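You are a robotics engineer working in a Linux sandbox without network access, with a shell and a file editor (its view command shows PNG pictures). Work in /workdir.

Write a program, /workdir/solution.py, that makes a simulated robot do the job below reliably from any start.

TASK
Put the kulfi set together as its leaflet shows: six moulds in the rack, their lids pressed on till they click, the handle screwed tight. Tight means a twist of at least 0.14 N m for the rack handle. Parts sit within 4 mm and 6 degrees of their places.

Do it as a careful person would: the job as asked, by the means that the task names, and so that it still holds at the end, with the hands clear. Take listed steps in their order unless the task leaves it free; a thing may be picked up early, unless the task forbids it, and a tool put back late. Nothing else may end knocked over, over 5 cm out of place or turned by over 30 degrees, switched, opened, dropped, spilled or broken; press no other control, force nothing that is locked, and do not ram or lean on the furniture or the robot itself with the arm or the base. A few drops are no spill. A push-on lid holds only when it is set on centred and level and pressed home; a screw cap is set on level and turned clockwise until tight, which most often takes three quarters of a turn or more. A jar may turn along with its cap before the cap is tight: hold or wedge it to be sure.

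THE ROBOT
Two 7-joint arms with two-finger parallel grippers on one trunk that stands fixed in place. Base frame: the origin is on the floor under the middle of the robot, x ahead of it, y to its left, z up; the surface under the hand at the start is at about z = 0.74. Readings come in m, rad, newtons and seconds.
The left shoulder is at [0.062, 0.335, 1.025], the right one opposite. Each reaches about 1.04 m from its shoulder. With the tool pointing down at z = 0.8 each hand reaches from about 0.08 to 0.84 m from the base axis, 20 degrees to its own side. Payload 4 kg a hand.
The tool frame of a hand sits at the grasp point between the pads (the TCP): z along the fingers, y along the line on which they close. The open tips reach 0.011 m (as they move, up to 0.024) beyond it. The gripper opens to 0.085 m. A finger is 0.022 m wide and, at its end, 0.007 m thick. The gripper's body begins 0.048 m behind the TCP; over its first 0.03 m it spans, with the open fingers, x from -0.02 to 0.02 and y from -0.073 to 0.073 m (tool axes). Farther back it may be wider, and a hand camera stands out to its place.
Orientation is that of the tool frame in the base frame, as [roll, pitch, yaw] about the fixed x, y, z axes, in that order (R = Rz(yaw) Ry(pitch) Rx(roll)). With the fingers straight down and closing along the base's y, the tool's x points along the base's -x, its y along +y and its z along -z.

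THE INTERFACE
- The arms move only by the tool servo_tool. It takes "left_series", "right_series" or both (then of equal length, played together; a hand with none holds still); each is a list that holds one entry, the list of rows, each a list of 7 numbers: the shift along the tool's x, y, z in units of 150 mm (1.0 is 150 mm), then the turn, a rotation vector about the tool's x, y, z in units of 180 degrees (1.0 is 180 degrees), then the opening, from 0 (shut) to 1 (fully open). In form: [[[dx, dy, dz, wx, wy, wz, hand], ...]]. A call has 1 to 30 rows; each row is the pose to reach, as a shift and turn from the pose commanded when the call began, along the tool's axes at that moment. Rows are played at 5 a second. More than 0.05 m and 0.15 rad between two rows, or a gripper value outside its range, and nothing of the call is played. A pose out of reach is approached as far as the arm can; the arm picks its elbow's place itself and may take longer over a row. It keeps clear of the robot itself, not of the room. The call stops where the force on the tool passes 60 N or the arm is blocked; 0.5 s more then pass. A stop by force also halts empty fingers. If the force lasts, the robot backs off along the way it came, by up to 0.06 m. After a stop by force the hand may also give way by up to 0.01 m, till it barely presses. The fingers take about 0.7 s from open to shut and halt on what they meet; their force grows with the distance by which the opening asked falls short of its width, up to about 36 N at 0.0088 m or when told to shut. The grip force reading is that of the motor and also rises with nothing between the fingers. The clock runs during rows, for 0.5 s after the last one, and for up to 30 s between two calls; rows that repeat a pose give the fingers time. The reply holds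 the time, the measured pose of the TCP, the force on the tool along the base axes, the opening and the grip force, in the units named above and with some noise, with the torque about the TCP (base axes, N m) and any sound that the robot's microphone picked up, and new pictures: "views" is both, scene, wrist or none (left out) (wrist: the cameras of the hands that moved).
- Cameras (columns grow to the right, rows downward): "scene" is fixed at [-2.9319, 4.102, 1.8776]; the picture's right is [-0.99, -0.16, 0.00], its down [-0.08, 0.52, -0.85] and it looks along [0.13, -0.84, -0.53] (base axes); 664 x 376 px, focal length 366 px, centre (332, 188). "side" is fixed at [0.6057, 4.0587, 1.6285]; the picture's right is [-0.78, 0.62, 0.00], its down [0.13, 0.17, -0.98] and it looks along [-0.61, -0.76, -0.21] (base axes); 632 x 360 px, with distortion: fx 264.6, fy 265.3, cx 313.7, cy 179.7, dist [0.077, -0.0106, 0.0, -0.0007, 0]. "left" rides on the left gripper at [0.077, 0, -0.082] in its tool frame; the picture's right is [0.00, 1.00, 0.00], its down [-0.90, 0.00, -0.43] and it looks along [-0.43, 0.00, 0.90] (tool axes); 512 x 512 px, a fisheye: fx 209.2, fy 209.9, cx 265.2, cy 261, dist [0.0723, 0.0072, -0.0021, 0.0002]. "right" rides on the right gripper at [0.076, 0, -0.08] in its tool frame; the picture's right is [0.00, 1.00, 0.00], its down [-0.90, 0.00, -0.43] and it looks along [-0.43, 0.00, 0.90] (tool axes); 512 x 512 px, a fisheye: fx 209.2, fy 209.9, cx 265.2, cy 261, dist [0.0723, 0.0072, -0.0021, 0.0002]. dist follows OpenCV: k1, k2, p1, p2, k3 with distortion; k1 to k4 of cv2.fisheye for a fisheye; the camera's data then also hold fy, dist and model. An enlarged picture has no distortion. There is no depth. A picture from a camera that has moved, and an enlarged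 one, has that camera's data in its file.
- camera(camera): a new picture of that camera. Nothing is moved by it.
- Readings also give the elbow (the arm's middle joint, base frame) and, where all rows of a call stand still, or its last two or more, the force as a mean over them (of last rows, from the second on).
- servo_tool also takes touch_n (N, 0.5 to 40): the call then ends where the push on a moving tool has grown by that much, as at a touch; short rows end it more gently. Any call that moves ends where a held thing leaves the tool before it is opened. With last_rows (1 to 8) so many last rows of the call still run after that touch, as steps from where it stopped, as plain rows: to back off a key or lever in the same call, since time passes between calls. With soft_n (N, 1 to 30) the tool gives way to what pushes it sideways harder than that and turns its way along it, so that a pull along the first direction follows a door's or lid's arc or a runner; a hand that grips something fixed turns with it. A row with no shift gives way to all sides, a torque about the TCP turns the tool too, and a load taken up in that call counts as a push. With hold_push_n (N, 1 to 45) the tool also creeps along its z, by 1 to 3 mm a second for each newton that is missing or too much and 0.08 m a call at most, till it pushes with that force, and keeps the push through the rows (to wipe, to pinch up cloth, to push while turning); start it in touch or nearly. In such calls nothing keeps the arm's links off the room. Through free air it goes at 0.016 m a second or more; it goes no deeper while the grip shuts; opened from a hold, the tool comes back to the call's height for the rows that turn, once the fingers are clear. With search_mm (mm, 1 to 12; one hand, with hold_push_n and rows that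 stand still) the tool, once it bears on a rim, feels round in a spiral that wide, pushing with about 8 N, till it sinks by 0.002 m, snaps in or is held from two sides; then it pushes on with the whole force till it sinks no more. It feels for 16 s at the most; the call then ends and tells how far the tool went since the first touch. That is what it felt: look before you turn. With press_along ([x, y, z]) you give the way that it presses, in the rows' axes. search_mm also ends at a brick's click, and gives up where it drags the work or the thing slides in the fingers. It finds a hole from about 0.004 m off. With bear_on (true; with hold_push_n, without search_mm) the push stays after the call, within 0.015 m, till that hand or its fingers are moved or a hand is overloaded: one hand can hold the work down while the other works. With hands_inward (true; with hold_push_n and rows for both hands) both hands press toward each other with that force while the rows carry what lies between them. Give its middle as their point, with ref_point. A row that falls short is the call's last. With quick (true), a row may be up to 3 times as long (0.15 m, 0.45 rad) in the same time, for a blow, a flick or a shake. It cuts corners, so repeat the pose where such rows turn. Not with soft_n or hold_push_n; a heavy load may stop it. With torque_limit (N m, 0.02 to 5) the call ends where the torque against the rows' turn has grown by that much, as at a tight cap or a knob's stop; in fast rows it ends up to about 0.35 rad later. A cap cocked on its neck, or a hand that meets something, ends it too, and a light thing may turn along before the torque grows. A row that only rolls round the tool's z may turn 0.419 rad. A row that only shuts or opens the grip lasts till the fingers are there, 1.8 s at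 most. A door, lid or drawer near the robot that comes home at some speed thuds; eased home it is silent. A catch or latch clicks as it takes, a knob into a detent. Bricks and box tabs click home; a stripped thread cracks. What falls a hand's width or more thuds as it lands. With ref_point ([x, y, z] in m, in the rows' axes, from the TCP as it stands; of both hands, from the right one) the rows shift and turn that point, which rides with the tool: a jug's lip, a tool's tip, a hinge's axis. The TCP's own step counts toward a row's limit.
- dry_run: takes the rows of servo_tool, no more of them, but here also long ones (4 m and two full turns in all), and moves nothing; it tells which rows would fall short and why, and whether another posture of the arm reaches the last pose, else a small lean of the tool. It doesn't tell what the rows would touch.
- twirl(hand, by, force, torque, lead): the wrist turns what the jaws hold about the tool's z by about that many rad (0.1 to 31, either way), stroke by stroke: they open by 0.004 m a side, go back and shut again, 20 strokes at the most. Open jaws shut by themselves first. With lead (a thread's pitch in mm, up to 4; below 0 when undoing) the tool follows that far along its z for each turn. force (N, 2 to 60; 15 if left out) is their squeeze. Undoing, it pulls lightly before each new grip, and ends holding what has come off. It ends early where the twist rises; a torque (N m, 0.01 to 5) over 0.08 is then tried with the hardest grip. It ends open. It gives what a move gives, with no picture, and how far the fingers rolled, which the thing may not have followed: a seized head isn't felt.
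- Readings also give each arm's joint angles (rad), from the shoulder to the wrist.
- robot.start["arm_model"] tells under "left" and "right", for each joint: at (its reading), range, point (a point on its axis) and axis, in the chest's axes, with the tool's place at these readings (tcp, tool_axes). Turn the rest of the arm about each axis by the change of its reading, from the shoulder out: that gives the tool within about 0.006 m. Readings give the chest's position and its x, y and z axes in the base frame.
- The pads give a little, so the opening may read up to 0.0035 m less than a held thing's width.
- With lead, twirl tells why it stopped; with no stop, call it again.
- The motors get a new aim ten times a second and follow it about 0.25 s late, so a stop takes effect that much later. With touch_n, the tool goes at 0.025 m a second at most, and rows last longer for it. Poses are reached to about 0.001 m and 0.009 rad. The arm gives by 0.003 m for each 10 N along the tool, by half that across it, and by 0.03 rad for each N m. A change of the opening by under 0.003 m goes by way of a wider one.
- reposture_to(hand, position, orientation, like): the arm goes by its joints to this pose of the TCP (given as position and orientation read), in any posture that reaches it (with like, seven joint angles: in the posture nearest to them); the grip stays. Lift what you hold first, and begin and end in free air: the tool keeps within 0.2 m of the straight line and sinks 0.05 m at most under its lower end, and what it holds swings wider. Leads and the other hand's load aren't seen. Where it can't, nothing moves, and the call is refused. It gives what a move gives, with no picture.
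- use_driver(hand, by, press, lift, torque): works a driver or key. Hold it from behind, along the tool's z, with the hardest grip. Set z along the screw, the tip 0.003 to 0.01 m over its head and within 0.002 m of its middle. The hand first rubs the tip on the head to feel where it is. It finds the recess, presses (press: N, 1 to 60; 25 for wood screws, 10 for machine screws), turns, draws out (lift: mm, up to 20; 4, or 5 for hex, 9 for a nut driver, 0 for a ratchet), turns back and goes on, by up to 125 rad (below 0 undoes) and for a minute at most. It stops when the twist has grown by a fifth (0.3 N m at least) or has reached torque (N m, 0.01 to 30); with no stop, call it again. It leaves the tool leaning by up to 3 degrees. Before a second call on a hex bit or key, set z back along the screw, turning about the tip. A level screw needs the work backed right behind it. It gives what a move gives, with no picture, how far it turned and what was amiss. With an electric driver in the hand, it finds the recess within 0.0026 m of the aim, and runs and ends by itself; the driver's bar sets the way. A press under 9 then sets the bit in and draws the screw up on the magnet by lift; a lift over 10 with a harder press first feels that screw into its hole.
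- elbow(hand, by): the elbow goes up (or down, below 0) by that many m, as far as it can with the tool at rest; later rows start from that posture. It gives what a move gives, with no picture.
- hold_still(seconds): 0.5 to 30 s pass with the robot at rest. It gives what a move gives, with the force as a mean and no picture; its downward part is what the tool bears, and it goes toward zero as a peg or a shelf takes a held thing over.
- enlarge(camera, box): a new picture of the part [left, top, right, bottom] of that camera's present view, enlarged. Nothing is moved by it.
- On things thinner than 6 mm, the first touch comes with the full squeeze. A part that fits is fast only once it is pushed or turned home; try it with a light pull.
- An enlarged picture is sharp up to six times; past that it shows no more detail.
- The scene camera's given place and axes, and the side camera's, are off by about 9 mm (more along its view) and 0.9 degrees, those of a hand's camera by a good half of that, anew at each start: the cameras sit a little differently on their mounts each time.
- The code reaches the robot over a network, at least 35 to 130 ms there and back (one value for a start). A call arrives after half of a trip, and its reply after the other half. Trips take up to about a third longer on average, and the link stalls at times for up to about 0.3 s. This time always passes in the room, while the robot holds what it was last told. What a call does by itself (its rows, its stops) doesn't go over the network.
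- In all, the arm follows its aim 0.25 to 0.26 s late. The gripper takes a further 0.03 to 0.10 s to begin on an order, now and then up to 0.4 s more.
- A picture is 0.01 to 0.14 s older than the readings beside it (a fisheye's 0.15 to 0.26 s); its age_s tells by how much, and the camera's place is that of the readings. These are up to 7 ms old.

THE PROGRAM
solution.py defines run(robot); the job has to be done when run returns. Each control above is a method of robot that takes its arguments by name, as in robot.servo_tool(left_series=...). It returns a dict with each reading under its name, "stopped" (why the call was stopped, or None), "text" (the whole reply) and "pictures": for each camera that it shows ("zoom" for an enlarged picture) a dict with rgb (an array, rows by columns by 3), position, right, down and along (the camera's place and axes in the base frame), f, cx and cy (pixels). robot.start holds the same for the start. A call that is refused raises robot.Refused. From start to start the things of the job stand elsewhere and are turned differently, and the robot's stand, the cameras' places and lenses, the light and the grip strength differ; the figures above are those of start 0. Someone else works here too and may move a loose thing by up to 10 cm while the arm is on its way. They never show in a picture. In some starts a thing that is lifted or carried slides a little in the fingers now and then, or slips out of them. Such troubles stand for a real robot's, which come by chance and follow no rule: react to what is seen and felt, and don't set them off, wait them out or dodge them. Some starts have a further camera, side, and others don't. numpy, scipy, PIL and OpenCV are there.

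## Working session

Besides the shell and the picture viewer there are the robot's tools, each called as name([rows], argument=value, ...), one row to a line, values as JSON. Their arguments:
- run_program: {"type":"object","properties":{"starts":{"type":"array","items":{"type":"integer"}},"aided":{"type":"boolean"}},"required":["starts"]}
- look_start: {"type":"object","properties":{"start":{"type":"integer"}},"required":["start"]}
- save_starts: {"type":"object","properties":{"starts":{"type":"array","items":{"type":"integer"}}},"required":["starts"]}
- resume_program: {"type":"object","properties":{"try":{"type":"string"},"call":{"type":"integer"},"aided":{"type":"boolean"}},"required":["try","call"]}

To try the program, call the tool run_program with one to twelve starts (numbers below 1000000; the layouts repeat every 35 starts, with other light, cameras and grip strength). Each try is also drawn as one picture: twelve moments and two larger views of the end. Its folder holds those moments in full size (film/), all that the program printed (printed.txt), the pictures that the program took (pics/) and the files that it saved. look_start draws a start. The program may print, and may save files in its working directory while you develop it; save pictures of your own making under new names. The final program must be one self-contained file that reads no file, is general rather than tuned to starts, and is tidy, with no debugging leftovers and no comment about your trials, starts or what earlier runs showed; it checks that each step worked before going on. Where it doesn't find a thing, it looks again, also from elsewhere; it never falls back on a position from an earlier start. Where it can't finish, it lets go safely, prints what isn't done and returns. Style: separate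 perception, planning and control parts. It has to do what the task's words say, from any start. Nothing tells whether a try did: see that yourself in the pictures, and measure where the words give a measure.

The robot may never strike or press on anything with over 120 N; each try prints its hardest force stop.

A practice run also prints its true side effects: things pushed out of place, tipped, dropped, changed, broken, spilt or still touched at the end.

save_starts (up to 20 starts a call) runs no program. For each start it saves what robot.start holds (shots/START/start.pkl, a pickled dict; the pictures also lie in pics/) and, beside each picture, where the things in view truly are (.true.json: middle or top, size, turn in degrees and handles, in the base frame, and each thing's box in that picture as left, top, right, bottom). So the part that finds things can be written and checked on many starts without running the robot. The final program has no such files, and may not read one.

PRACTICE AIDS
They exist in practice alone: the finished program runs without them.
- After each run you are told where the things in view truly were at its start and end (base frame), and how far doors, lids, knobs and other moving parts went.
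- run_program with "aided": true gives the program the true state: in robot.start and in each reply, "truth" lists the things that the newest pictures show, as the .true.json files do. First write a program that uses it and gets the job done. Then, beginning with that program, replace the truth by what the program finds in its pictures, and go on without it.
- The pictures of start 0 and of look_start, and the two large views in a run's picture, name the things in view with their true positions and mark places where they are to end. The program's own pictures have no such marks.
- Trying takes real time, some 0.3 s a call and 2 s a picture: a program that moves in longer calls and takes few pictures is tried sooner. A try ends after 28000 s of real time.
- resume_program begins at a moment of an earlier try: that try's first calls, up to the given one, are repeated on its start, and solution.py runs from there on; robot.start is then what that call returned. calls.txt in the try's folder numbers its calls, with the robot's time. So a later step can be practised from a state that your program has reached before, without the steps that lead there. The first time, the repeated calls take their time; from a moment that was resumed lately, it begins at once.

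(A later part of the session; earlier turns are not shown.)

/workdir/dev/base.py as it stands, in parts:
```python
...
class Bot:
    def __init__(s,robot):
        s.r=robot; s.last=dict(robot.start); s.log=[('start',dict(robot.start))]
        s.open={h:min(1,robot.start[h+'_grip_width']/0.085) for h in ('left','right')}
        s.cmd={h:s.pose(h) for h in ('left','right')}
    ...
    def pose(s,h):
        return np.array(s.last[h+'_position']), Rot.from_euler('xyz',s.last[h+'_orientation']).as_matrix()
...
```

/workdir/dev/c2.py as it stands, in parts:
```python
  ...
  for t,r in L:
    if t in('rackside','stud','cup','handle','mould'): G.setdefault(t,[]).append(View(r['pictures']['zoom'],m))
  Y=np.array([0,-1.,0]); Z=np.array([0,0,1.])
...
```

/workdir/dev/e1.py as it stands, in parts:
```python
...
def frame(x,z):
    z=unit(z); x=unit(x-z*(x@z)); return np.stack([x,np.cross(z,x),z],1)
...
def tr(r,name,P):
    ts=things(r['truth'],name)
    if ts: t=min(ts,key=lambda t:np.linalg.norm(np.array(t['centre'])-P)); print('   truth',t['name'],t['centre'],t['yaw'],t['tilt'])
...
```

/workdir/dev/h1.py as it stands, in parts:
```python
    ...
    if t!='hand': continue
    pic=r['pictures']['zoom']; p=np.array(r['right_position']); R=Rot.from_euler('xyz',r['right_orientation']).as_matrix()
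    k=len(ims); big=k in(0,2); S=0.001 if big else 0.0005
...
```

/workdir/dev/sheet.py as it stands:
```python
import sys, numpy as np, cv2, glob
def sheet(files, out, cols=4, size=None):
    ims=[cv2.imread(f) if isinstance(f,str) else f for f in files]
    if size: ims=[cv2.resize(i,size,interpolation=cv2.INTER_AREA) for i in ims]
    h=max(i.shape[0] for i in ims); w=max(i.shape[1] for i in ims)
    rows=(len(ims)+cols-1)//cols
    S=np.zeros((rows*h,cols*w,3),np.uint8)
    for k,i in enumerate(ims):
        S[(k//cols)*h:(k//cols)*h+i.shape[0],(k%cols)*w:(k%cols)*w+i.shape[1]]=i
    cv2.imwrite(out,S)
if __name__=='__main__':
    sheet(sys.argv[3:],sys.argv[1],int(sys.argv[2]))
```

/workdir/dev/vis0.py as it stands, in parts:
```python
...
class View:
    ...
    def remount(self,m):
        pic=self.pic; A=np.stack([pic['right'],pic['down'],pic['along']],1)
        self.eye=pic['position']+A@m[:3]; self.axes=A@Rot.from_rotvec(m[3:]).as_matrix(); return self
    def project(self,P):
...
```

View /workdir/dev/a.png

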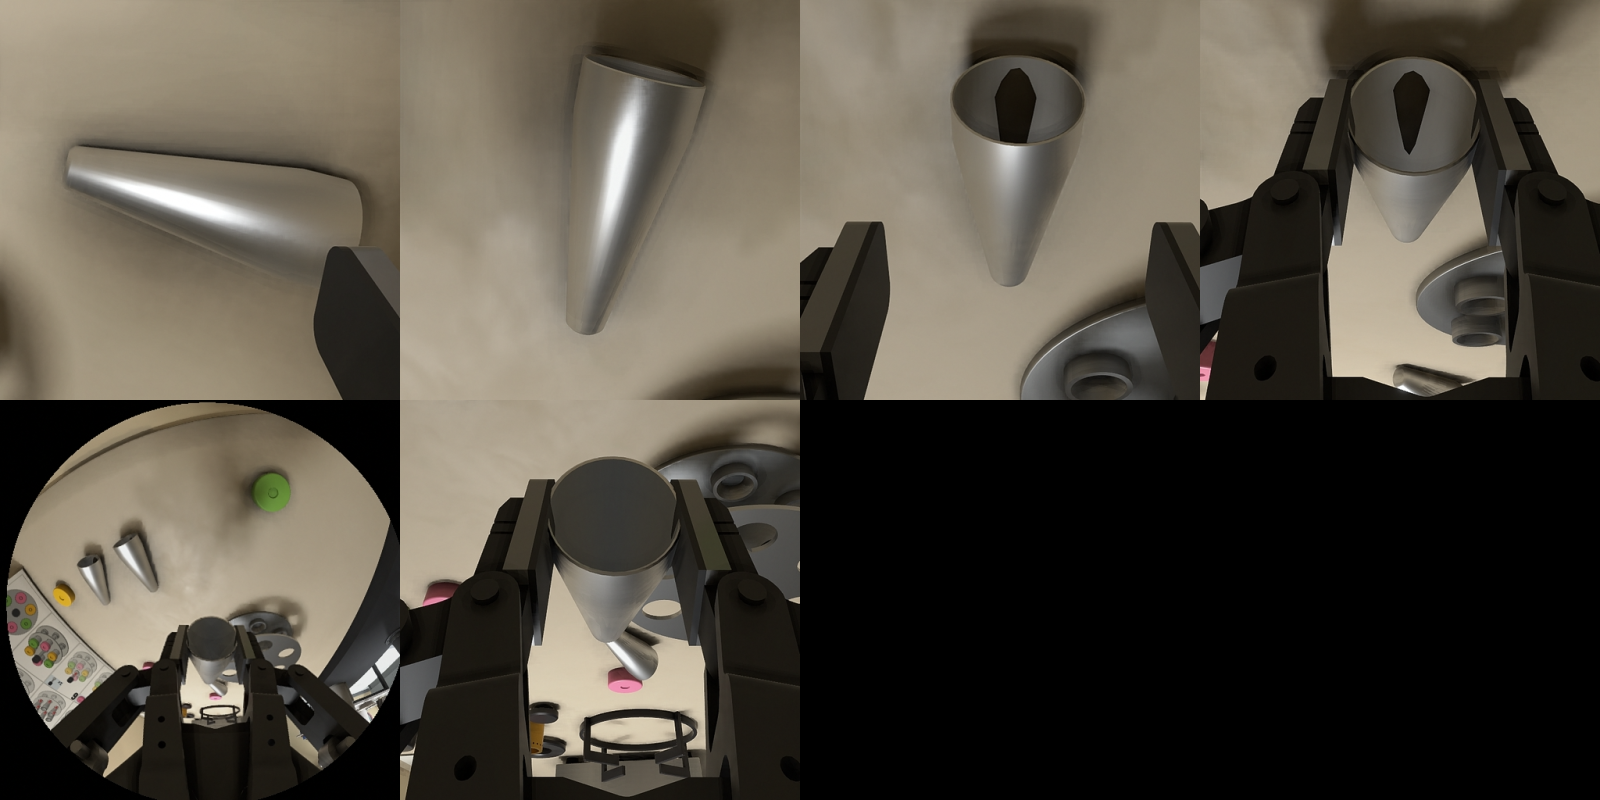

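```bash
mkdir -p /workdir/src; cd /workdir; cat > src/00_head.py <<'E'
"""Puts the kulfi set together: six moulds into the rack, their lids on, the handle screwed tight.

The file has four parts: the shapes of the things, perception, planning and control.
Lengths are in m, angles in rad and forces in N, in the base frame unless said otherwise.
"""
from dataclasses import dataclass, field, replace

import cv2
import numpy as np
from scipy import ndimage
from scipy.optimize import least_squares
from scipy.spatial.transform import Rotation

E
cat > src/10_shapes.py <<'E'
# ======================================================================================
# Geometry and the shapes of the things
# ======================================================================================

EAST, NORTH, UP = np.eye(3)
TABLE = 0.74
HANDS = ("right", "left")

# The leaflet's steps 3 to 5; seen from above the colours also follow anticlockwise in this order.
COLOURS = ("green", "yellow", "pink")

PLATE_RADIUS, PLATE_HEIGHT, PLATE_THICKNESS = 0.086, 0.054, 0.002
RING_RADIUS, HOLE_RADIUS, CUP_FLOOR = 0.058, 0.0152, 0.003
STUD_HEIGHT, THREAD_PITCH_MM = 0.012, 1.25
MOULD_LENGTH, MOULD_RADIUS, MOULD_SLOPE = 0.086, 0.0175, 0.122
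LID_HEIGHT, LID_RADIUS, LID_ROOF = 0.015, 0.0215, 0.003
HANDLE_LENGTH, KNOB_RADIUS = 0.086, 0.016
LEAFLET_WIDTH, LEAFLET_HEIGHT, LEAFLET_LEAN = 0.42, 0.265, 0.47

# Every part is turned about its z. It is a list of convex pieces, each a list of (height, radius).
SHAPES = {
    "mould": [[(0.0, 0.0055), (0.003, 0.0075), (0.070, MOULD_RADIUS), (MOULD_LENGTH, MOULD_RADIUS)]],
    "lid": [[(0.0, LID_RADIUS), (0.0135, LID_RADIUS), (LID_HEIGHT, 0.020)]],
    "handle": [[(0.062, KNOB_RADIUS), (0.084, KNOB_RADIUS), (HANDLE_LENGTH, 0.0145)],
               [(0.015, 0.006), (0.062, 0.006)],
               [(0.0, 0.014), (0.002, 0.014), (0.015, 0.006)]],
    "rack": [[(PLATE_HEIGHT - PLATE_THICKNESS, PLATE_RADIUS), (PLATE_HEIGHT, PLATE_RADIUS)]],
}


def unit(v):
    v = np.asarray(v, float)
    return v / np.maximum(np.linalg.norm(v, axis=-1, keepdims=True), 1e-12)


def wrap(angle):
    return (angle + np.pi) % (2 * np.pi) - np.pi


def level(heading):
    """The horizontal direction(s) of that heading."""
    heading = np.asarray(heading, float)
    return np.stack([np.cos(heading), np.sin(heading), np.zeros_like(heading)], -1)


def heading_of(v):
    return np.arctan2(v[1], v[0])


def turn(vector):
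    return Rotation.from_rotvec(vector).as_matrix()


def axes_from(z, x):
    """Axes whose z is the given one and whose x is as near as can be to the given one."""
    z = unit(z)
    x = unit(x - z * (x @ z))
    return np.stack([x, np.cross(z, x), z], 1)


@dataclass(frozen=True, eq=False)
class Pose:
    p: np.ndarray
    R: np.ndarray = field(default_factory=lambda: np.eye(3))

    def __matmul__(self, other):
        return Pose(self.p + self.R @ other.p, self.R @ other.R)

    def inverse(self):
        return Pose(-self.R.T @ self.p, self.R.T)

    def place(self, points):
        return self.p + np.asarray(points) @ self.R.T

    def shifted(self, by):
        return Pose(self.p + by, self.R)

    def turned(self, vector, about):
        spin = turn(vector)
        return Pose(about + spin @ (self.p - about), spin @ self.R)

    @property
    def axis(self):
        return self.R[:, 2]


@dataclass(eq=False)
class Part:
    """A thing of the set. Its pose sits at the mould's tip, the lid's rim or the handle's or rack's foot."""
    kind: str
    pose: Pose
    colour: str = ""

    @property
    def name(self):
        return f"{self.colour} {self.kind}".strip()

    @property
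    def middle(self):
        return self.along(max(h for piece in SHAPES[self.kind] for h, _ in piece) / 2)

    def along(self, height):
        return self.pose.p + height * self.pose.axis

    def pieces(self, count):
        """For each convex piece, points on its circles."""
        ring = level(np.arange(count) * 2 * np.pi / count)
        return [self.pose.place(np.vstack([r * ring + h * UP for h, r in piece])) for piece in SHAPES[self.kind]]


def lying_mould(x, y, heading):
    """A mould on its side with its middle over (x, y) and its mouth toward that heading."""
    axis = np.cos(MOULD_SLOPE) * level(heading) + np.sin(MOULD_SLOPE) * UP
    return Part("mould", Pose(np.array([x, y, TABLE + 0.0122]) - axis * MOULD_LENGTH / 2, axes_from(axis, UP)))


def standing(kind, x, y, heading=0.0, colour=""):
    return Part(kind, Pose(np.array([x, y, TABLE]), turn(heading * UP)), colour)


def hole_offset(hole):
    return RING_RADIUS * level(hole * np.pi / 3)


def fingertip(width):
    """How far the fingertips reach beyond the TCP; the fingers swing forward as they shut."""
    return np.sqrt(0.0572 ** 2 - (width / 2 - 0.0049) ** 2) - 0.0322


def finger_boxes(width):
    """The gripper as boxes [x0, x1, y0, y1, z0, z1] in the tool frame."""
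    tip, half = fingertip(width), width / 2
    side = np.array([[-0.011, 0.011, half, half + 0.0135, tip - 0.0375, tip],
                     [-0.0195, 0.0195, half, half + 0.031, tip - 0.056, tip - 0.036],
                     [-0.0195, 0.0195, 0.7 * half, max(half + 0.033, 0.056), -0.047, tip - 0.055]])
    other_side = side[:, [0, 1, 3, 2, 4, 5]] * [1, 1, -1, -1, 1, 1]
    palm = max(half + 0.033, 0.066)
    return np.vstack([side, other_side, [-0.0195, 0.0195, -palm, palm, -0.10, -0.046]])


WRIST_BOXES = np.array([[-0.038, 0.038, -0.034, 0.034, -0.19, -0.098],    # the gripper's base
                        [-0.053, -0.03, -0.017, 0.017, -0.116, -0.08],    # the box on its back
                        [0.06, 0.10, -0.016, 0.016, -0.12, -0.083],       # the camera
                        [0.04, 0.077, -0.046, 0.046, -0.168, -0.143]])    # the ledge behind the camera


E
cat > src/20_view.py <<'E'
# ======================================================================================
# Perception
# ======================================================================================

class View:
    """A picture of a hand's camera. The mount is that camera's error: a shift and a turn in its own axes."""

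    def __init__(self, picture, mount, tool, width):
        self.picture, self.tool, self.width = picture, tool, width
        self.image = cv2.GaussianBlur(picture["rgb"].astype(np.float32), (0, 0), 0.7)
        self.remount(mount)

    def remount(self, mount):
        stated = Pose(np.array(self.picture["position"]),
                      np.stack([self.picture[k] for k in ("right", "down", "along")], 1))
        self.camera = stated @ Pose(mount[:3], turn(mount[3:]))
        self.eye = self.camera.p
        return self

    def project(self, points):
        return project(self.picture, (points - self.eye) @ self.camera.R)

    def sample(self, pixels, image=None):
        pixels = pixels.astype(np.float32)
        return cv2.remap(self.image if image is None else image, pixels[..., 0], pixels[..., 1],
                         cv2.INTER_LINEAR, borderMode=cv2.BORDER_REPLICATE)

    def pixel_size(self, point):
        return np.linalg.norm(point - self.eye) / self.picture["f"]

    def shows(self, points, margin=0.001):
        """Which points lie inside the picture and not behind the gripper."""
        pixels = self.project(points)
        rows, columns = self.image.shape[:2]
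        seen = (pixels.min(-1) > 3) & (pixels[..., 0] < columns - 4) & (pixels[..., 1] < rows - 4)
        if "dist" in self.picture:
            seen &= np.linalg.norm(pixels - [self.picture["cx"], self.picture["cy"]], axis=-1) < 0.475 * columns
        to_tool = self.tool.inverse()
        eye = to_tool.place(self.eye)
        rays = to_tool.place(points) - eye
        rays = np.where(np.abs(rays) < 1e-9, 1e-9, rays)
        for box in finger_boxes(self.width):
            a, b = (box[0::2] - margin - eye) / rays, (box[1::2] + margin - eye) / rays
            enter, leave = np.minimum(a, b).max(-1), np.maximum(a, b).min(-1)
            seen &= (enter > np.minimum(leave, 1)) | (leave < 0)
        return seen


def project(lens, points):
    """Pixels of points that are given in the camera's own axes."""
    if "dist" in lens:
        radius = np.maximum(np.hypot(points[..., 0], points[..., 1]), 1e-9)
        angle = np.arctan2(radius, points[..., 2])
        scale = angle * np.polyval([*lens["dist"][::-1], 1], angle ** 2) / radius
    else:
        scale = 1 / np.maximum(points[..., 2], 1e-3)
    focal = [lens["f"], lens.get("fy", lens["f"])]
    return points[..., :2] * scale[..., None] * focal + [lens["cx"] - 0.5, lens["cy"] - 0.5]


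# ---------------------------------------------------------------- outlines of the parts

def hull_of(view, points):
    """The corners of the outline of a convex set of points, in order."""
    toward = axes_from(points.mean(0) - view.eye, np.array([0.6, 0.7, 0.4]))
    local = (points - view.eye) @ toward
    flat = (local[:, :2] / np.maximum(local[:, 2:], 1e-3)).astype(np.float32)
    return points[cv2.convexHull(flat, returnPoints=False)[:, 0]]


def hidden_by(view, hull, points, slack):
    """Which points lie behind that outline, or less than the slack beside it."""
    rays, corners = points - view.eye, hull - view.eye
    walls = unit(np.cross(corners, np.roll(corners, -1, 0)))
    walls *= np.sign(walls @ corners.mean(0))[:, None]
    return (rays @ walls.T).min(1) > -slack


def strung(corners, spacing):
    """Evenly spaced points along a closed polygon, and its direction at each."""
    sides = np.roll(corners, -1, 0) - corners
    ends = np.cumsum(np.linalg.norm(sides, axis=1))
    at = np.arange(spacing / 2, ends[-1], spacing)
    k = np.searchsorted(ends, at)
    ahead = unit(sides[k])
    return corners[k] + sides[k] - (ends[k] - at)[:, None] * ahead, ahead


def circle(part, offset, radius, spacing):
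    count = int(2 * np.pi * radius / spacing)
    out = level(np.arange(count) * 2 * np.pi / count) @ part.pose.R.T
    return part.pose.place(offset) + radius * out, np.cross(part.pose.axis, out), out


def outline(view, parts, covers=(), spacing=0.002):
    """The edges of these parts that the view should show: points, and the edge's direction at each."""
    pieces = [(part, piece) for part in [*parts, *covers] for piece in part.pieces(96 if part.kind == "rack" else 48)]
    hulls = [hull_of(view, piece) for _, piece in pieces]
    found = []
    for k, (part, piece) in enumerate(pieces):
        if part not in parts:
            continue
        edges = [strung(hulls[k], spacing * (2 if part.kind == "rack" else 1))]
        if part.kind == "mould" and (view.eye - part.along(MOULD_LENGTH)) @ part.pose.axis > 0.02:
            points, ahead, _ = circle(part, MOULD_LENGTH * UP, MOULD_RADIUS - 0.0002, spacing)
            inner = hidden_by(view, hulls[k], points, -0.002)
            edges.append((points[inner], ahead[inner]))
        if part.kind == "rack":
            for hole in range(6):
                points, ahead, out = circle(part, hole_offset(hole) + PLATE_HEIGHT * UP, HOLE_RADIUS, spacing)
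                sharp = (unit(view.eye - points) * out).sum(1) > -0.1
                edges.append((points[sharp], ahead[sharp]))
        points, ahead = (np.vstack(column) for column in zip(*edges))
        seen = view.shows(points)
        for j, (other, other_piece) in enumerate(pieces):
            if j == k:
                continue
            behind = hidden_by(view, hulls[j], points, 0.0007)
            if other.kind == "rack":
                behind &= points[:, 2] < other_piece[:, 2].max() + 0.003
            elif part.kind == "rack" or (part.kind, other.kind) == ("mould", "lid"):
                behind &= points[:, 2] < other_piece[:, 2].max()
            elif other is not part:
                behind &= np.linalg.norm(other.middle - view.eye) < np.linalg.norm(part.middle - view.eye)
            seen &= ~behind
        found.append((points[seen], ahead[seen]))
    return tuple(np.vstack(column) for column in zip(*found))


# ---------------------------------------------------------------- fitting outlines to edges

class EdgeSearch:
    """The edges that a picture has across an outline, up to so many pixels to either side of it."""

    def __init__(self, view, points, ahead, reach):
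        self.pixels = view.project(points)
        tangents = unit(view.project(points + 1e-4 * ahead) - self.pixels)
        self.normals = tangents[:, ::-1] * [1, -1]
        steps = np.arange(-np.ceil(reach) - 1.5, np.ceil(reach) + 1.6, 0.5)
        lines = self.pixels[:, None] + steps[:, None] * self.normals[:, None]
        strips = np.stack([view.sample(lines + s * tangents[:, None]) for s in (-1.5, 0, 1.5)])
        colours = strips.mean(0)
        across = np.linalg.norm(colours[:, 3:] - colours[:, :-3], axis=2) / 1.5
        lengthwise = np.linalg.norm(strips[2] - strips[0], axis=2)[:, 1:-2] / 3
        contrast = across / (0.02 * colours.mean(2)[:, 1:-2] + 1.5)
        before, here, after = across[:, :-2], across[:, 1:-1], across[:, 2:]
        peak = (here >= before) & (here > after) & (here > 1.5 * lengthwise[:, 1:-1])
        self.steps = steps[2:-3] + 0.25
        self.offsets = self.steps + 0.25 * (before - after) / np.minimum(before - 2 * here + after, -1e-6)
        self.strength = peak * (contrast ** 2 / (contrast ** 2 + 1))[:, 1:-1]

    def votes(self, shifts, blur):
        """The support for each row of shifts, a shift being a number of pixels for each point."""
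        near = np.zeros_like(self.strength)
        for step in np.arange(-int(4 * blur), int(4 * blur) + 1):
            near = np.maximum(near, np.roll(self.strength, step, 1) * np.exp(-0.5 * (step / 2 / blur) ** 2))
        index = np.rint((shifts - self.steps[0]) * 2).astype(int)
        inside = (index >= 0) & (index < len(self.steps))
        return (near[np.arange(len(near)), np.clip(index, 0, len(self.steps) - 1)] * inside).sum(1)

    def nearest(self, blur):
        """For each point the offset of its best edge, and a weight for it."""
        weights = self.strength * np.exp(-0.5 * (self.steps / blur) ** 2)
        rows, best = np.arange(len(weights)), weights.argmax(1)
        return np.where(weights.max(1) > 0, self.offsets[rows, best], 0), weights[rows, best]


def fit(views, parts, play, axes=np.eye(3), pivot=None, covers=()):
    """Moves the parts, as one body, onto the edges in the views.

    The play tells how far they may be off: three shifts and three turns in the given axes, about the pivot.
    Returns the moved parts and the share of their outline that lies on edges.
    """
    play = np.asarray(play, float)
    free = np.flatnonzero(play)
    basis = (np.kron(np.eye(2), axes) * play)[:, free]
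    pivot = parts[0].middle if pivot is None else pivot
    random = np.random.default_rng(0)
    total, support = np.zeros(len(free)), 0.0
    for span in (1, 0.6, 0.3, 0.12, 0, 0, 0):
        searches, slopes = [], []
        for view in views:
            points, ahead = outline(view, parts, covers)
            if len(points) < 12:
                continue
            moves = basis[:3].T[:, None] + np.cross(basis[3:].T[:, None], points - pivot)
            drift = (view.project(points + 1e-3 * moves) - view.project(points)) / 1e-3
            reach = min(60, 3 + span * np.linalg.norm(drift, axis=(0, 2)).max())
            searches.append(EdgeSearch(view, points, ahead, reach))
            slopes.append((drift * searches[-1].normals).sum(2))
        if not searches:
            return parts, 0.0
        J = np.hstack(slopes)
        if span:
            tries = np.vstack([np.zeros(len(free)), random.uniform(-span, span, (3000, len(free)))])
            blur = max(0.8, span * np.abs(J).mean() * 0.06 * len(free))
            votes = sum(search.votes(tries @ slope, blur) for search, slope in zip(searches, slopes))
            step = tries[(votes / J.shape[1] - 0.01 * ((total + tries) ** 2).sum(1)).argmax()]
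        else:
            offsets, weights = np.hstack([search.nearest(1.0) for search in searches])
            step = np.linalg.solve((J * weights) @ J.T + 4 * np.eye(len(free)), (J * weights) @ offsets - 4 * total)
            support = weights.mean()
        total += step
        move = basis @ step
        parts = [replace(part, pose=part.pose.turned(move[3:], pivot).shifted(move[:3])) for part in parts]
        pivot = pivot + move[:3]
    return parts, support


E
cat > dev/lib.py <<'E'
import glob,pickle,sys,json,time,os
import numpy as np
np.set_printoptions(precision=4,suppress=True,linewidth=170)
sys.path.insert(0,'/workdir/dev')
from sheet import sheet
for _f in sorted(glob.glob('/workdir/src/*.py')):
    exec(compile(open(_f).read(),_f,'exec'))
def mkview(r,hand,mount=np.zeros(6),key=None):
    pics=r['pictures']; pic=pics[key] if key else pics.get('zoom') or pics[hand]
    return View(pic,np.asarray(mount),Pose(np.array(r[hand+'_position']),Rotation.from_euler('xyz',r[hand+'_orientation']).as_matrix()),r[hand+'_grip_width'])
def draw(v,P,col=(0,0,255),im=None,k=1,text=None):
    if im is None: im=cv2.resize(v.picture['rgb'][...,::-1],None,fx=k,fy=k,interpolation=cv2.INTER_CUBIC).copy()
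    for u in (v.project(P)+.5)*k-.5:
        if np.all(np.abs(u)<5000): cv2.circle(im,(int(u[0]*16),int(u[1]*16)),12,col,-1,cv2.LINE_AA,4)
    if text: cv2.putText(im,text,(4,16),0,0.55,(0,255,255),1,cv2.LINE_AA)
    return im
E
cat > dev/c3.py <<'E'
from lib import *
L=pickle.load(open('runs/008_start2/log.pkl','rb'))
m=np.array([-3.22,2.85,6.1,17.99,0.23,-1.08])/1000
V=[mkview(r,'right',m) for t,r in L if t=='mould']
H=[mkview(r,'right',m) for t,r in L if t=='held']
M=lying_mould(0.522,-0.29,-1.76)
t=time.time()
for v in V:
    (M2,),s=fit([v],[M],[.008,.008,0,0,0,.15]); print(M2.middle,heading_of(M2.pose.axis),s)
print(time.time()-t)
# shape refinement
def setp(x):
    SHAPES['mould']=[[(0,x[0]),(x[1],x[2]),(x[3],x[4]),(x[5],x[6])]]
x=np.array([.0055,.003,.0075,.070,.0175,.086,.0175, *M2.pose.p, heading_of(M2.pose.axis),.122])
def part(x): return Part('mould',Pose(x[7:10],axes_from(np.cos(x[11])*level(x[10])+np.sin(x[11])*UP,UP)))
for it in range(6):
    setp(x); P=part(x); obs=[]
    for v in V:
        pts,ah=outline(v,[P],spacing=0.001); e=EdgeSearch(v,pts,ah,5); o,w=e.nearest(3 if it<2 else 1.2)
        loc=P.pose.inverse().place(pts); prof=np.array(SHAPES['mould'][0])
        k=np.interp(loc[:,2],prof[:,0],np.arange(4)); obs.append((v,k,unit(loc*[1,1,0]),e.pixels+o[:,None]*e.normals,e.normals,w))
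    def res(x):
        hs=[0,x[1],x[3],x[5]]; rs=[x[0],x[2],x[4],x[6]]; P=part(x)
        return np.concatenate([np.sqrt(w)*((v.project(P.pose.place(np.interp(k,range(4),hs)[:,None]*UP+np.interp(k,range(4),rs)[:,None]*d))-u)*n).sum(1) for v,k,d,u,n,w in obs]+[[(x[1]-.003)*300,(x[0]-.0055)*300]])
    s=least_squares(res,x,x_scale=1e-3,loss='soft_l1',f_scale=.5); x=s.x
print(x.round(5),np.abs(s.fun).mean(),part(x).along(.043)); setp(x)
ims=[draw(v,outline(v,[part(x)])[0]) for v in V]
P=part(x)
for v in H:
    G=Part('mould',v.tool@H[0].tool.inverse()@P.pose)
    (G2,),s=fit([v],[G],[.004,.001,.004,.02,.15,.02],v.tool.R,G.along(.076)); print(G2.middle,np.degrees(np.arccos(G2.pose.axis[2])),s)
    ims.append(draw(v,outline(v,[G2])[0]))
sheet(ims,'dev/a.png',3)
E
python3 dev/c3.py
```

```text
[ 0.522  -0.2896  0.7522] -1.7802926362989622 0.5834146145124117
[ 0.5217 -0.2909  0.7522] -1.7820461407115324 0.6917266250522144
[ 0.522  -0.2898  0.7522] -1.7832116062855488 0.5162396327597698
[ 0.5223 -0.2897  0.7522] -1.786855285121083 0.589679530910356
0.9319188594818115
[ 0.0052  0.0016  0.0069  0.0726  0.0175  0.0862  0.0173  0.5313 -0.2478  0.7473 -1.785   0.1162] 0.2953316113802952 [ 0.5222 -0.2895  0.7523]
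[ 0.5226 -0.2893  0.7523] 83.18886500387654 0.9065288638010217
[ 0.5226 -0.2898  0.8724] 83.13137114383098 0.8971305218761081
```

View /workdir/dev/a.png

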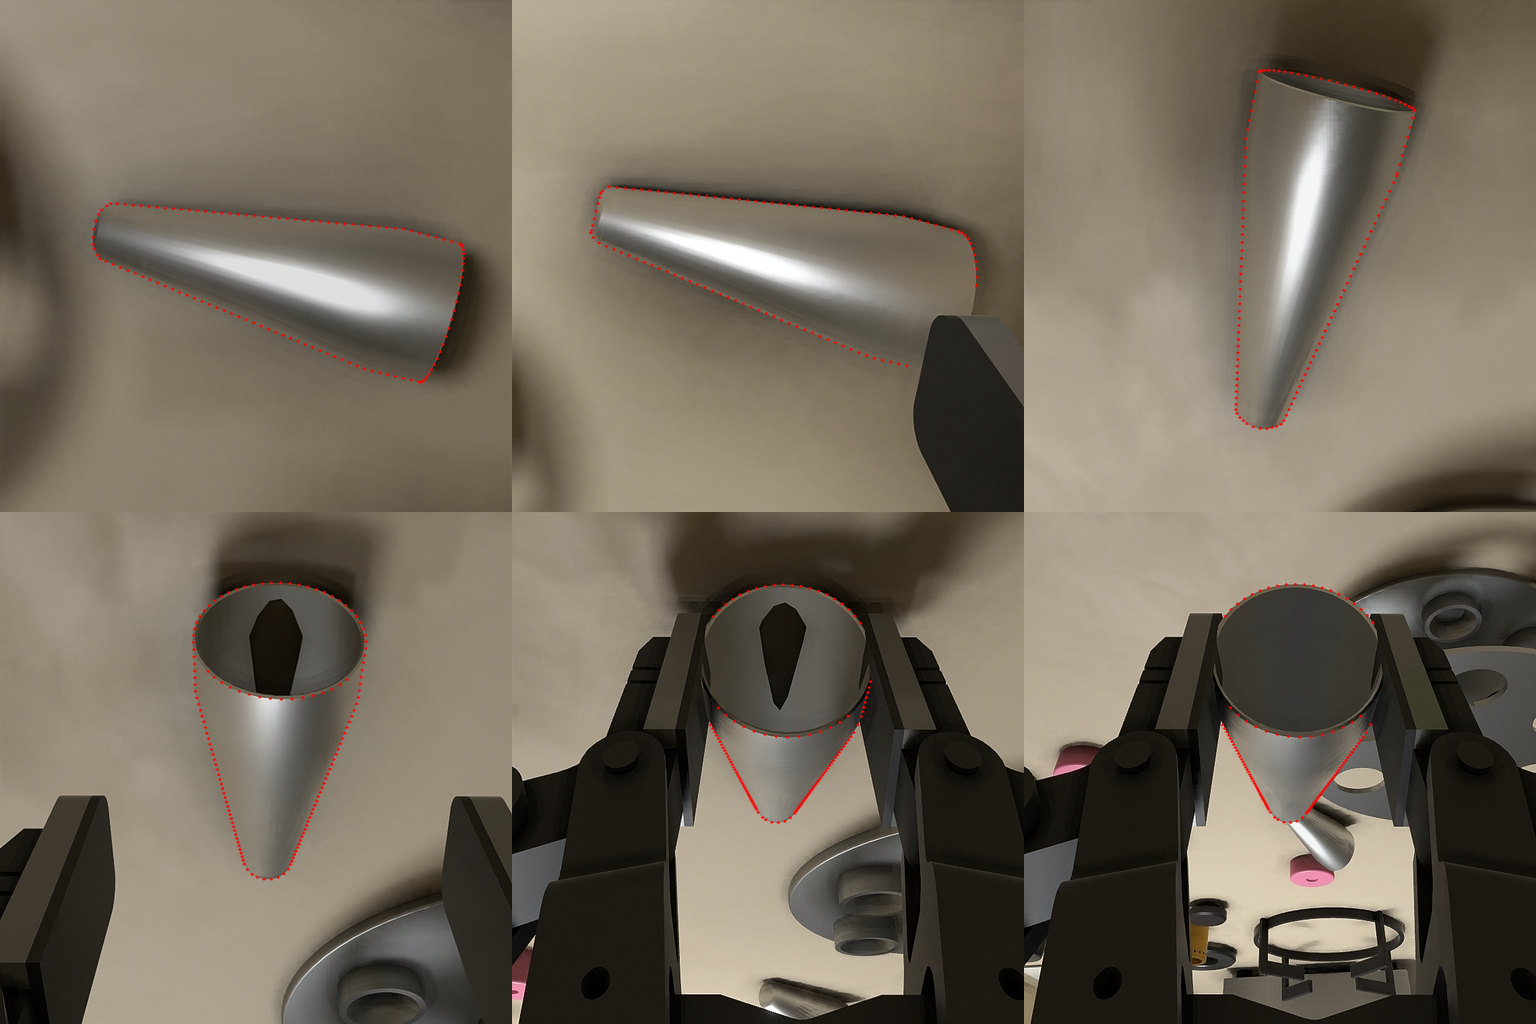

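```bash
cd /workdir; sed -i 's/\[\[(0.0, 0.0055), (0.003, 0.0075), (0.070, MOULD_RADIUS)/[[(0.0, 0.0053), (0.0018, 0.007), (0.073, MOULD_RADIUS)/; s/0.086, 0.0175, 0.122/0.086, 0.0175, 0.118/' src/10_shapes.py
cat >> dev/lib.py <<'E'
def truth_of(s):
    T={}
    for f in glob.glob(f'/workdir/shots/{s}/pics/*.true.json'):
        for t in json.load(open(f))['things']: T[(t['name'],tuple(t['centre']))]=t
    return list(T.values())
def start_views(s):
    st=pickle.load(open(f'/workdir/shots/{s}/start.pkl','rb')); return [mkview(st,h) for h in HANDS]
E
cat > dev/s1.py <<'E'
from lib import *
rows={}; prof=[]
for s in range(20):
    T=truth_of(s); V=start_views(s)
    for v in V:
        g=np.stack(np.meshgrid(np.arange(.3,.8,.01),np.arange(-.45,.25,.01),[TABLE]),-1)[:,:,0]
        tab=np.median(v.sample(v.project(g))[v.shows(g)],0)
        rows.setdefault('table',[]).append(tab)
        for t in T:
            c=np.array(t['centre']); c[2]=t['foot_top_z'][1]-0.002 if 'mould'!=t['name'][-5:] else 0.76
            if not v.shows(c[None],0.006)[0] or np.linalg.norm(c[:2]-v.eye[:2])>0.3: continue
            rows.setdefault(t['name'],[]).append(v.sample(v.project(c[None,None]))[0,0]/tab)
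    v=V[0]; g=np.stack(np.meshgrid(np.arange(.35,.7,.004),np.arange(-.43,-.68,-.001),[TABLE]),-1)[:,:,0]
    im=v.sample(v.project(g)); ok=v.shows(g)
    p=np.array([np.median(i[o],0) if o.any() else [0,0,0] for i,o in zip(im,ok)]); prof.append(np.repeat(p[None],14,0))
    print(s,'%.3f'%(-.43-.001*np.argmax(ndimage.gaussian_filter1d(np.log(p.mean(1)+1),3,order=2)*(ndimage.minimum_filter1d(p.mean(1),30)>0))),end='; ')
print()
for k,a in rows.items():
    a=np.array(a); l=np.log(a); f=np.stack([l.mean(1),l[:,0]-l[:,1],l[:,2]-(l[:,0]+l[:,1])/2],1)
    print(k,len(a),'lum,r-g,b-y  p3/p50/p97',*[np.percentile(f[:,i],[3,50,97]).round(2) for i in range(3)])
cv2.imwrite('dev/a.png',cv2.resize(np.vstack(prof)[...,::-1],None,fx=3,fy=1))
E
python3 dev/s1.py
```

```text
0 -0.488; 1 -0.536; 2 -0.491; 3 -0.482; 4 -0.489; 5 -0.541; 6 -0.538; 7 -0.488; 8 -0.546; 9 -0.542; 10 -0.484; 11 -0.491; 12 -0.595; 13 -0.590; 14 -0.497; 15 -0.490; 16 -0.591; 17 -0.497; 18 -0.485; 19 -0.497; 
table 40 lum,r-g,b-y  p3/p50/p97 [4.76 4.99 5.16] [0.03 0.08 0.13] [-0.31 -0.22 -0.13]
kulfi mould 94 lum,r-g,b-y  p3/p50/p97 [-0.41 -0.12  0.43] [-0.08 -0.03 -0.  ] [0.01 0.09 0.2 ]
yellow mould lid 21 lum,r-g,b-y  p3/p50/p97 [-0.81 -0.32  0.28] [-0.    0.16  0.21] [-1.94 -1.16 -0.35]
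green mould lid 35 lum,r-g,b-y  p3/p50/p97 [-0.76 -0.28  0.15] [-0.43 -0.36 -0.25] [-0.62 -0.39 -0.08]
pink mould lid 24 lum,r-g,b-y  p3/p50/p97 [-0.34 -0.09  0.33] [0.25 0.53 0.6 ] [0.06 0.1  0.18]
kulfi rack 17 lum,r-g,b-y  p3/p50/p97 [-0.64 -0.28  0.5 ] [-0.1  -0.05  0.  ] [0.02 0.11 0.24]
crown cover 4 lum,r-g,b-y  p3/p50/p97 [-0.75 -0.67 -0.56] [-0.09 -0.08 -0.06] [0.17 0.19 0.21]
pan support 5 lum,r-g,b-y  p3/p50/p97 [0.02 0.18 0.23] [-0.02 -0.01 -0.  ] [0.01 0.03 0.04]
rack handle 8 lum,r-g,b-y  p3/p50/p97 [-1.39 -0.8  -0.25] [-0.08 -0.06 -0.03] [0.09 0.18 0.2 ][ WARN:0@2.979] global loadsave.cpp:1063 imwrite_ Unsupported depth image for selected encoder is fallbacked to CV_8U.
```

View /workdir/dev/a.png

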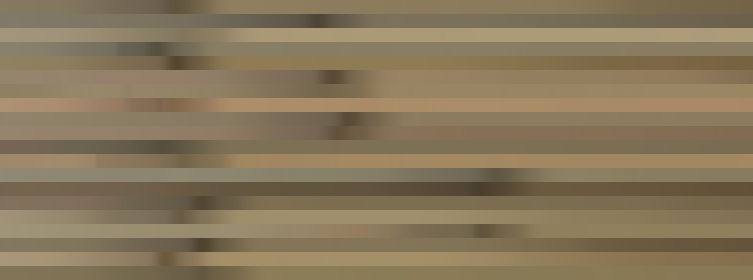

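```bash
cd /workdir; python3 - <<'E'
s=open('src/00_head.py').read()
s=s.replace("from scipy.spatial.transform","from scipy.spatial import cKDTree\nfrom scipy.spatial.transform")
open('src/00_head.py','w').write(s)
E
cat > src/25_find.py <<'E'
def calibrate(views, rack):
    """The camera's mount that makes all these views of the bare rack agree, and the poorest view's support."""
    def rack_at(x):
        return standing("rack", *x[:3])

    def misses(x):
        rows = [np.sqrt(weights) * ((view.remount(x[3:]).project(rack_at(x).pose.place(local)) - edges) * normals).sum(1)
                for view, (local, edges, normals, weights) in zip(views, matches)]
        return np.concatenate([*rows, x[3:] / np.repeat([0.005, 0.01], 3)])

    x = np.r_[rack.pose.p[:2], heading_of(rack.pose.R[:, 0]), np.zeros(6)]
    racks = [fit([view.remount(x[3:])], [rack], [0.02, 0.02, 0, 0, 0, 0.08])[0] for view in views]
    racks = [fit([view], seen, [0.003, 0.003, 0.012, 0.02, 0.02, 0.03])[0][0] for view, seen in zip(views, racks)]
    for _ in range(3):
        matches = []
        for view, seen in zip(views, racks):
            points, ahead = outline(view, [seen])
            search = EdgeSearch(view, points, ahead, 3)
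            offsets, weights = search.nearest(1.2)
            matches.append((seen.pose.inverse().place(points), search.pixels + offsets[:, None] * search.normals,
                            search.normals, weights))
        x = least_squares(misses, x, x_scale=1e-3, loss="soft_l1", f_scale=0.5).x
        misses(x)
        racks = [rack_at(x)] * len(views)
    return x[3:], rack_at(x), min(match[3].mean() for match in matches)


# ---------------------------------------------------------------- finding things on the table

CELL = 0.002
GRID = np.stack(np.meshgrid(np.arange(0.16, 1.08, CELL), np.arange(-0.72, 0.50, CELL), indexing="ij"), -1)
LID_TINTS = {"green": (-0.36, -0.39), "yellow": (0.16, -1.1), "pink": (0.53, 0.1)}


class TopView:
    """A view laid flat at some height. The tone is brightness, redness and blueness against the table's."""

    def __init__(self, view, height):
        points = np.dstack([GRID, np.full(GRID.shape[:2], height)])
        colours = np.log(view.sample(view.project(points)) + 4)
        shown = view.shows(points[::4, ::4], 0.005).astype(np.uint8)
        shown = cv2.resize(cv2.erode(shown, None), GRID.shape[1::-1], interpolation=cv2.INTER_NEAREST)
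        self.weight = (shown * unit(view.eye - points)[..., 2] ** 6).astype(np.float32)
        red, green, blue = np.moveaxis(colours - table_colour(view), 2, 0)
        self.tone = np.dstack([(red + green + blue) / 3, red - green, blue - (red + green) / 2]).astype(np.float32)

    def edges(self):
        """The edges' directions as unit vectors of the doubled angle, shorter where an edge is faint."""
        along_x, along_y = (cv2.Sobel(self.tone, -1, *order) / 8 for order in ((0, 1), (1, 0)))
        doubled = np.dstack([(along_x ** 2 - along_y ** 2).sum(2), 2 * (along_x * along_y).sum(2)])
        return doubled / ((along_x ** 2 + along_y ** 2).sum(2) + 0.03 ** 2)[..., None]


def table_colour(view):
    """The logarithm of the table's colour under the camera."""
    spread = np.stack(np.meshgrid(*[np.linspace(-0.25, 0.25, 40)] * 2, [0]), -1)[:, :, 0]
    points = spread + [*view.eye[:2], TABLE]
    use = view.shows(points) & (points[..., 0] > 0.32) & (points[..., 1] > -0.46)
    return np.median(np.log(view.sample(view.project(points))[use] + 4), 0)


def blend(tops, layers):
    weights = np.stack([top.weight for top in tops])[..., None]
    return (weights * np.stack(layers)).sum(0) / (weights.sum(0) + 0.01)


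def peaks(score, floor, count, apart):
    """The cells of the highest peaks of a map."""
    high = (score == ndimage.maximum_filter(score, int(apart / CELL))) & (score > floor)
    return [tuple(cell) for cell in np.argwhere(high)[np.argsort(-score[high])[:count]]]


def outline_scores(edges, make, headings):
    """For each cell, how well the part make(x, y, heading) matches the edges there, and at which heading."""
    best, best_heading = np.full(GRID.shape[:2], -1.0), np.zeros(GRID.shape[:2])
    for heading in headings:
        part = make(0, 0, heading)
        rings = []
        for piece in part.pieces(36):
            flat = piece * [1, 1, 0]
            rings.append(strung(flat[cv2.convexHull(flat[:, :2].astype(np.float32), returnPoints=False)[:, 0]], 0.001))
        if part.kind == "rack":
            rings += [circle(part, hole_offset(hole), HOLE_RADIUS, 0.001)[:2] for hole in range(6)]
        points, ahead = (np.vstack(column) for column in zip(*rings))
        cells = np.rint(points[:, :2] / CELL).astype(int)
        half = np.abs(cells).max() + 2
        stencil = np.zeros((2 * half + 1, 2 * half + 1, 2), np.float32)
        doubled = np.stack([ahead[:, 1] ** 2 - ahead[:, 0] ** 2, -2 * ahead[:, 0] * ahead[:, 1]], 1)
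        np.add.at(stencil, tuple((cells + half).T), doubled / len(points))
        stencil = cv2.GaussianBlur(stencil, (0, 0), 0.6)
        score = sum(cv2.filter2D(edges[..., k], -1, stencil[..., k], borderType=cv2.BORDER_CONSTANT) for k in (0, 1))
        best_heading[score > best] = heading
        best = np.maximum(best, score)
    return best, best_heading


def steepest(views, point, count=2):
    """The views that look down on the point most steeply, among those that show it."""
    shown = [view for view in views if view.shows(point[None], 0.004)[0]]
    return sorted(shown, key=lambda view: -unit(view.eye - point)[2])[:count]


def find_wall(views):
    """The y of the dark seam where the table meets the wall on the right, or None."""
    tops = [TopView(view, TABLE) for view in views]
    tone = blend(tops, [top.tone for top in tops])
    seam = ndimage.gaussian_filter(tone[..., 0], (3, 1.5), order=(0, 2))
    seam -= 0.2 * ndimage.gaussian_filter(tone[..., 2], (3, 3), order=(0, 1)) * -1
    seam[ndimage.minimum_filter(sum(top.weight for top in tops), 9) < 0.02] = 0
    rows = (GRID[:, 0, 0] > 0.3) & (GRID[:, 0, 0] < 0.75)
    score = np.median(ndimage.maximum_filter1d(seam[rows], 3, axis=1), axis=0) * (GRID[0, :, 1] < -0.35)
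    return GRID[0, score.argmax(), 1] if score.max() > 0.002 else None


def find_rack(views, covers=()):
    """The rack as the one view shows it that shows it best, or None."""
    found = []
    for view in views:
        top = TopView(view, TABLE + PLATE_HEIGHT)
        score, heading = outline_scores(top.edges() * (top.weight > 0.02)[..., None],
                                        lambda *place: standing("rack", *place), np.radians(np.arange(0, 60, 6)))
        for cell in peaks(score, 0.15, 2, 0.05):
            (rack,), support = fit([view], [standing("rack", *GRID[cell], heading[cell])],
                                   [0.005, 0.005, 0, 0, 0, 0.06])
            found.append((score[cell] * support, rack))
    quality, rack = max(found, key=lambda pair: pair[0], default=(0, None))
    return rack if quality > 0.1 else None


E
cat > dev/s2.py <<'E'
from lib import *
for s in range(20):
    T=truth_of(s); V=start_views(s); t=time.time()
    w=find_wall(V); t1=time.time()
    r=find_rack(V); tr=[t for t in T if t['name']=='kulfi rack'][0]
    print(s,w and round(w,3),r and ((r.pose.p-tr['centre'])[:2]*1000).round(0),r and round((np.degrees(heading_of(r.pose.R[:,0]))-tr['yaw']+30)%60-30,1),'%.1f %.1f'%(t1-t,time.time()-t1),end=' | ')
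L=pickle.load(open('runs/006_start2/log.pkl','rb'))
V=[mkview(r,'right') for t,r in L if t=='rack']
for idx in ([0,1,2,3,4,5,6,7,8],[0,2,5,7],[1,3,4,6],[0,2,4]):
    t=time.time(); m,r,s=calibrate([V[i] for i in idx],standing('rack',0.54,-0.12,-1.68)); print('\n',m*1000,r.pose.p,s,time.time()-t,end='')
E
python3 dev/s2.py
```

```text
0 -0.49 [ -5. -11.] -0.3 0.8 5.4 | 1 -0.536 [0. 1.] 0.3 0.3 5.6 | 2 -0.49 [-5. -4.] 0.1 0.3 6.0 | 3 -0.482 [-4. -0.] -0.3 0.4 5.5 | 4 -0.49 [-1.  6.] 0.5 0.5 5.9 | 5 -0.542 [0. 4.] 0.4 0.5 5.8 | 6 -0.538 [ 0. -6.] -0.5 0.4 5.5 | 7 -0.488 [-0.  6.] 0.7 0.4 5.7 | 8 -0.546 [-5. -2.] 0.0 0.3 6.1 | 9 -0.542 [ 0. -1.] -0.1 0.3 5.7 | 10 -0.486 [-1.  5.] 0.7 0.3 4.6 | 11 -0.492 [-3. 10.] -0.3 0.3 5.7 | 12 -0.596 [-1. -5.] -0.4 0.3 5.4 | 13 -0.59 [-2. -5.] 0.2 0.3 5.7 | 14 -0.498 [ 5. -4.] 0.1 0.2 4.4 | 15 -0.49 [ 2. -5.] -0.9 0.2 4.2 | 16 -0.592 [-6. -1.] -0.5 0.3 4.5 | 17 -0.498 [ -0. -15.] 0.4 0.3 4.1 | 18 -0.486 [  7. -11.] 0.6 0.3 5.1 | 19 -0.496 None None 0.3 5.6 | 
 [-3.1926  2.835   6.3082 18.2394  0.1528 -1.0715] [ 0.5338 -0.1279  0.74  ] 0.8907552854415142 5.794163942337036
 [-2.8215  2.8398  6.3142 18.3575 -1.5523 -0.0418] [ 0.5338 -0.1279  0.74  ] 0.8917538205418447 2.8717997074127197
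 [-3.2036  2.8159  6.3941 18.0436  0.3784 -1.7833] [ 0.5338 -0.1279  0.74  ] 0.9107056884708525 2.238358497619629
 [-3.6645  2.5818  6.3057 17.5859  3.3998 -8.7622] [ 0.5338 -0.1278  0.74  ] 0.8915465911337881 2.2657971382141113
```

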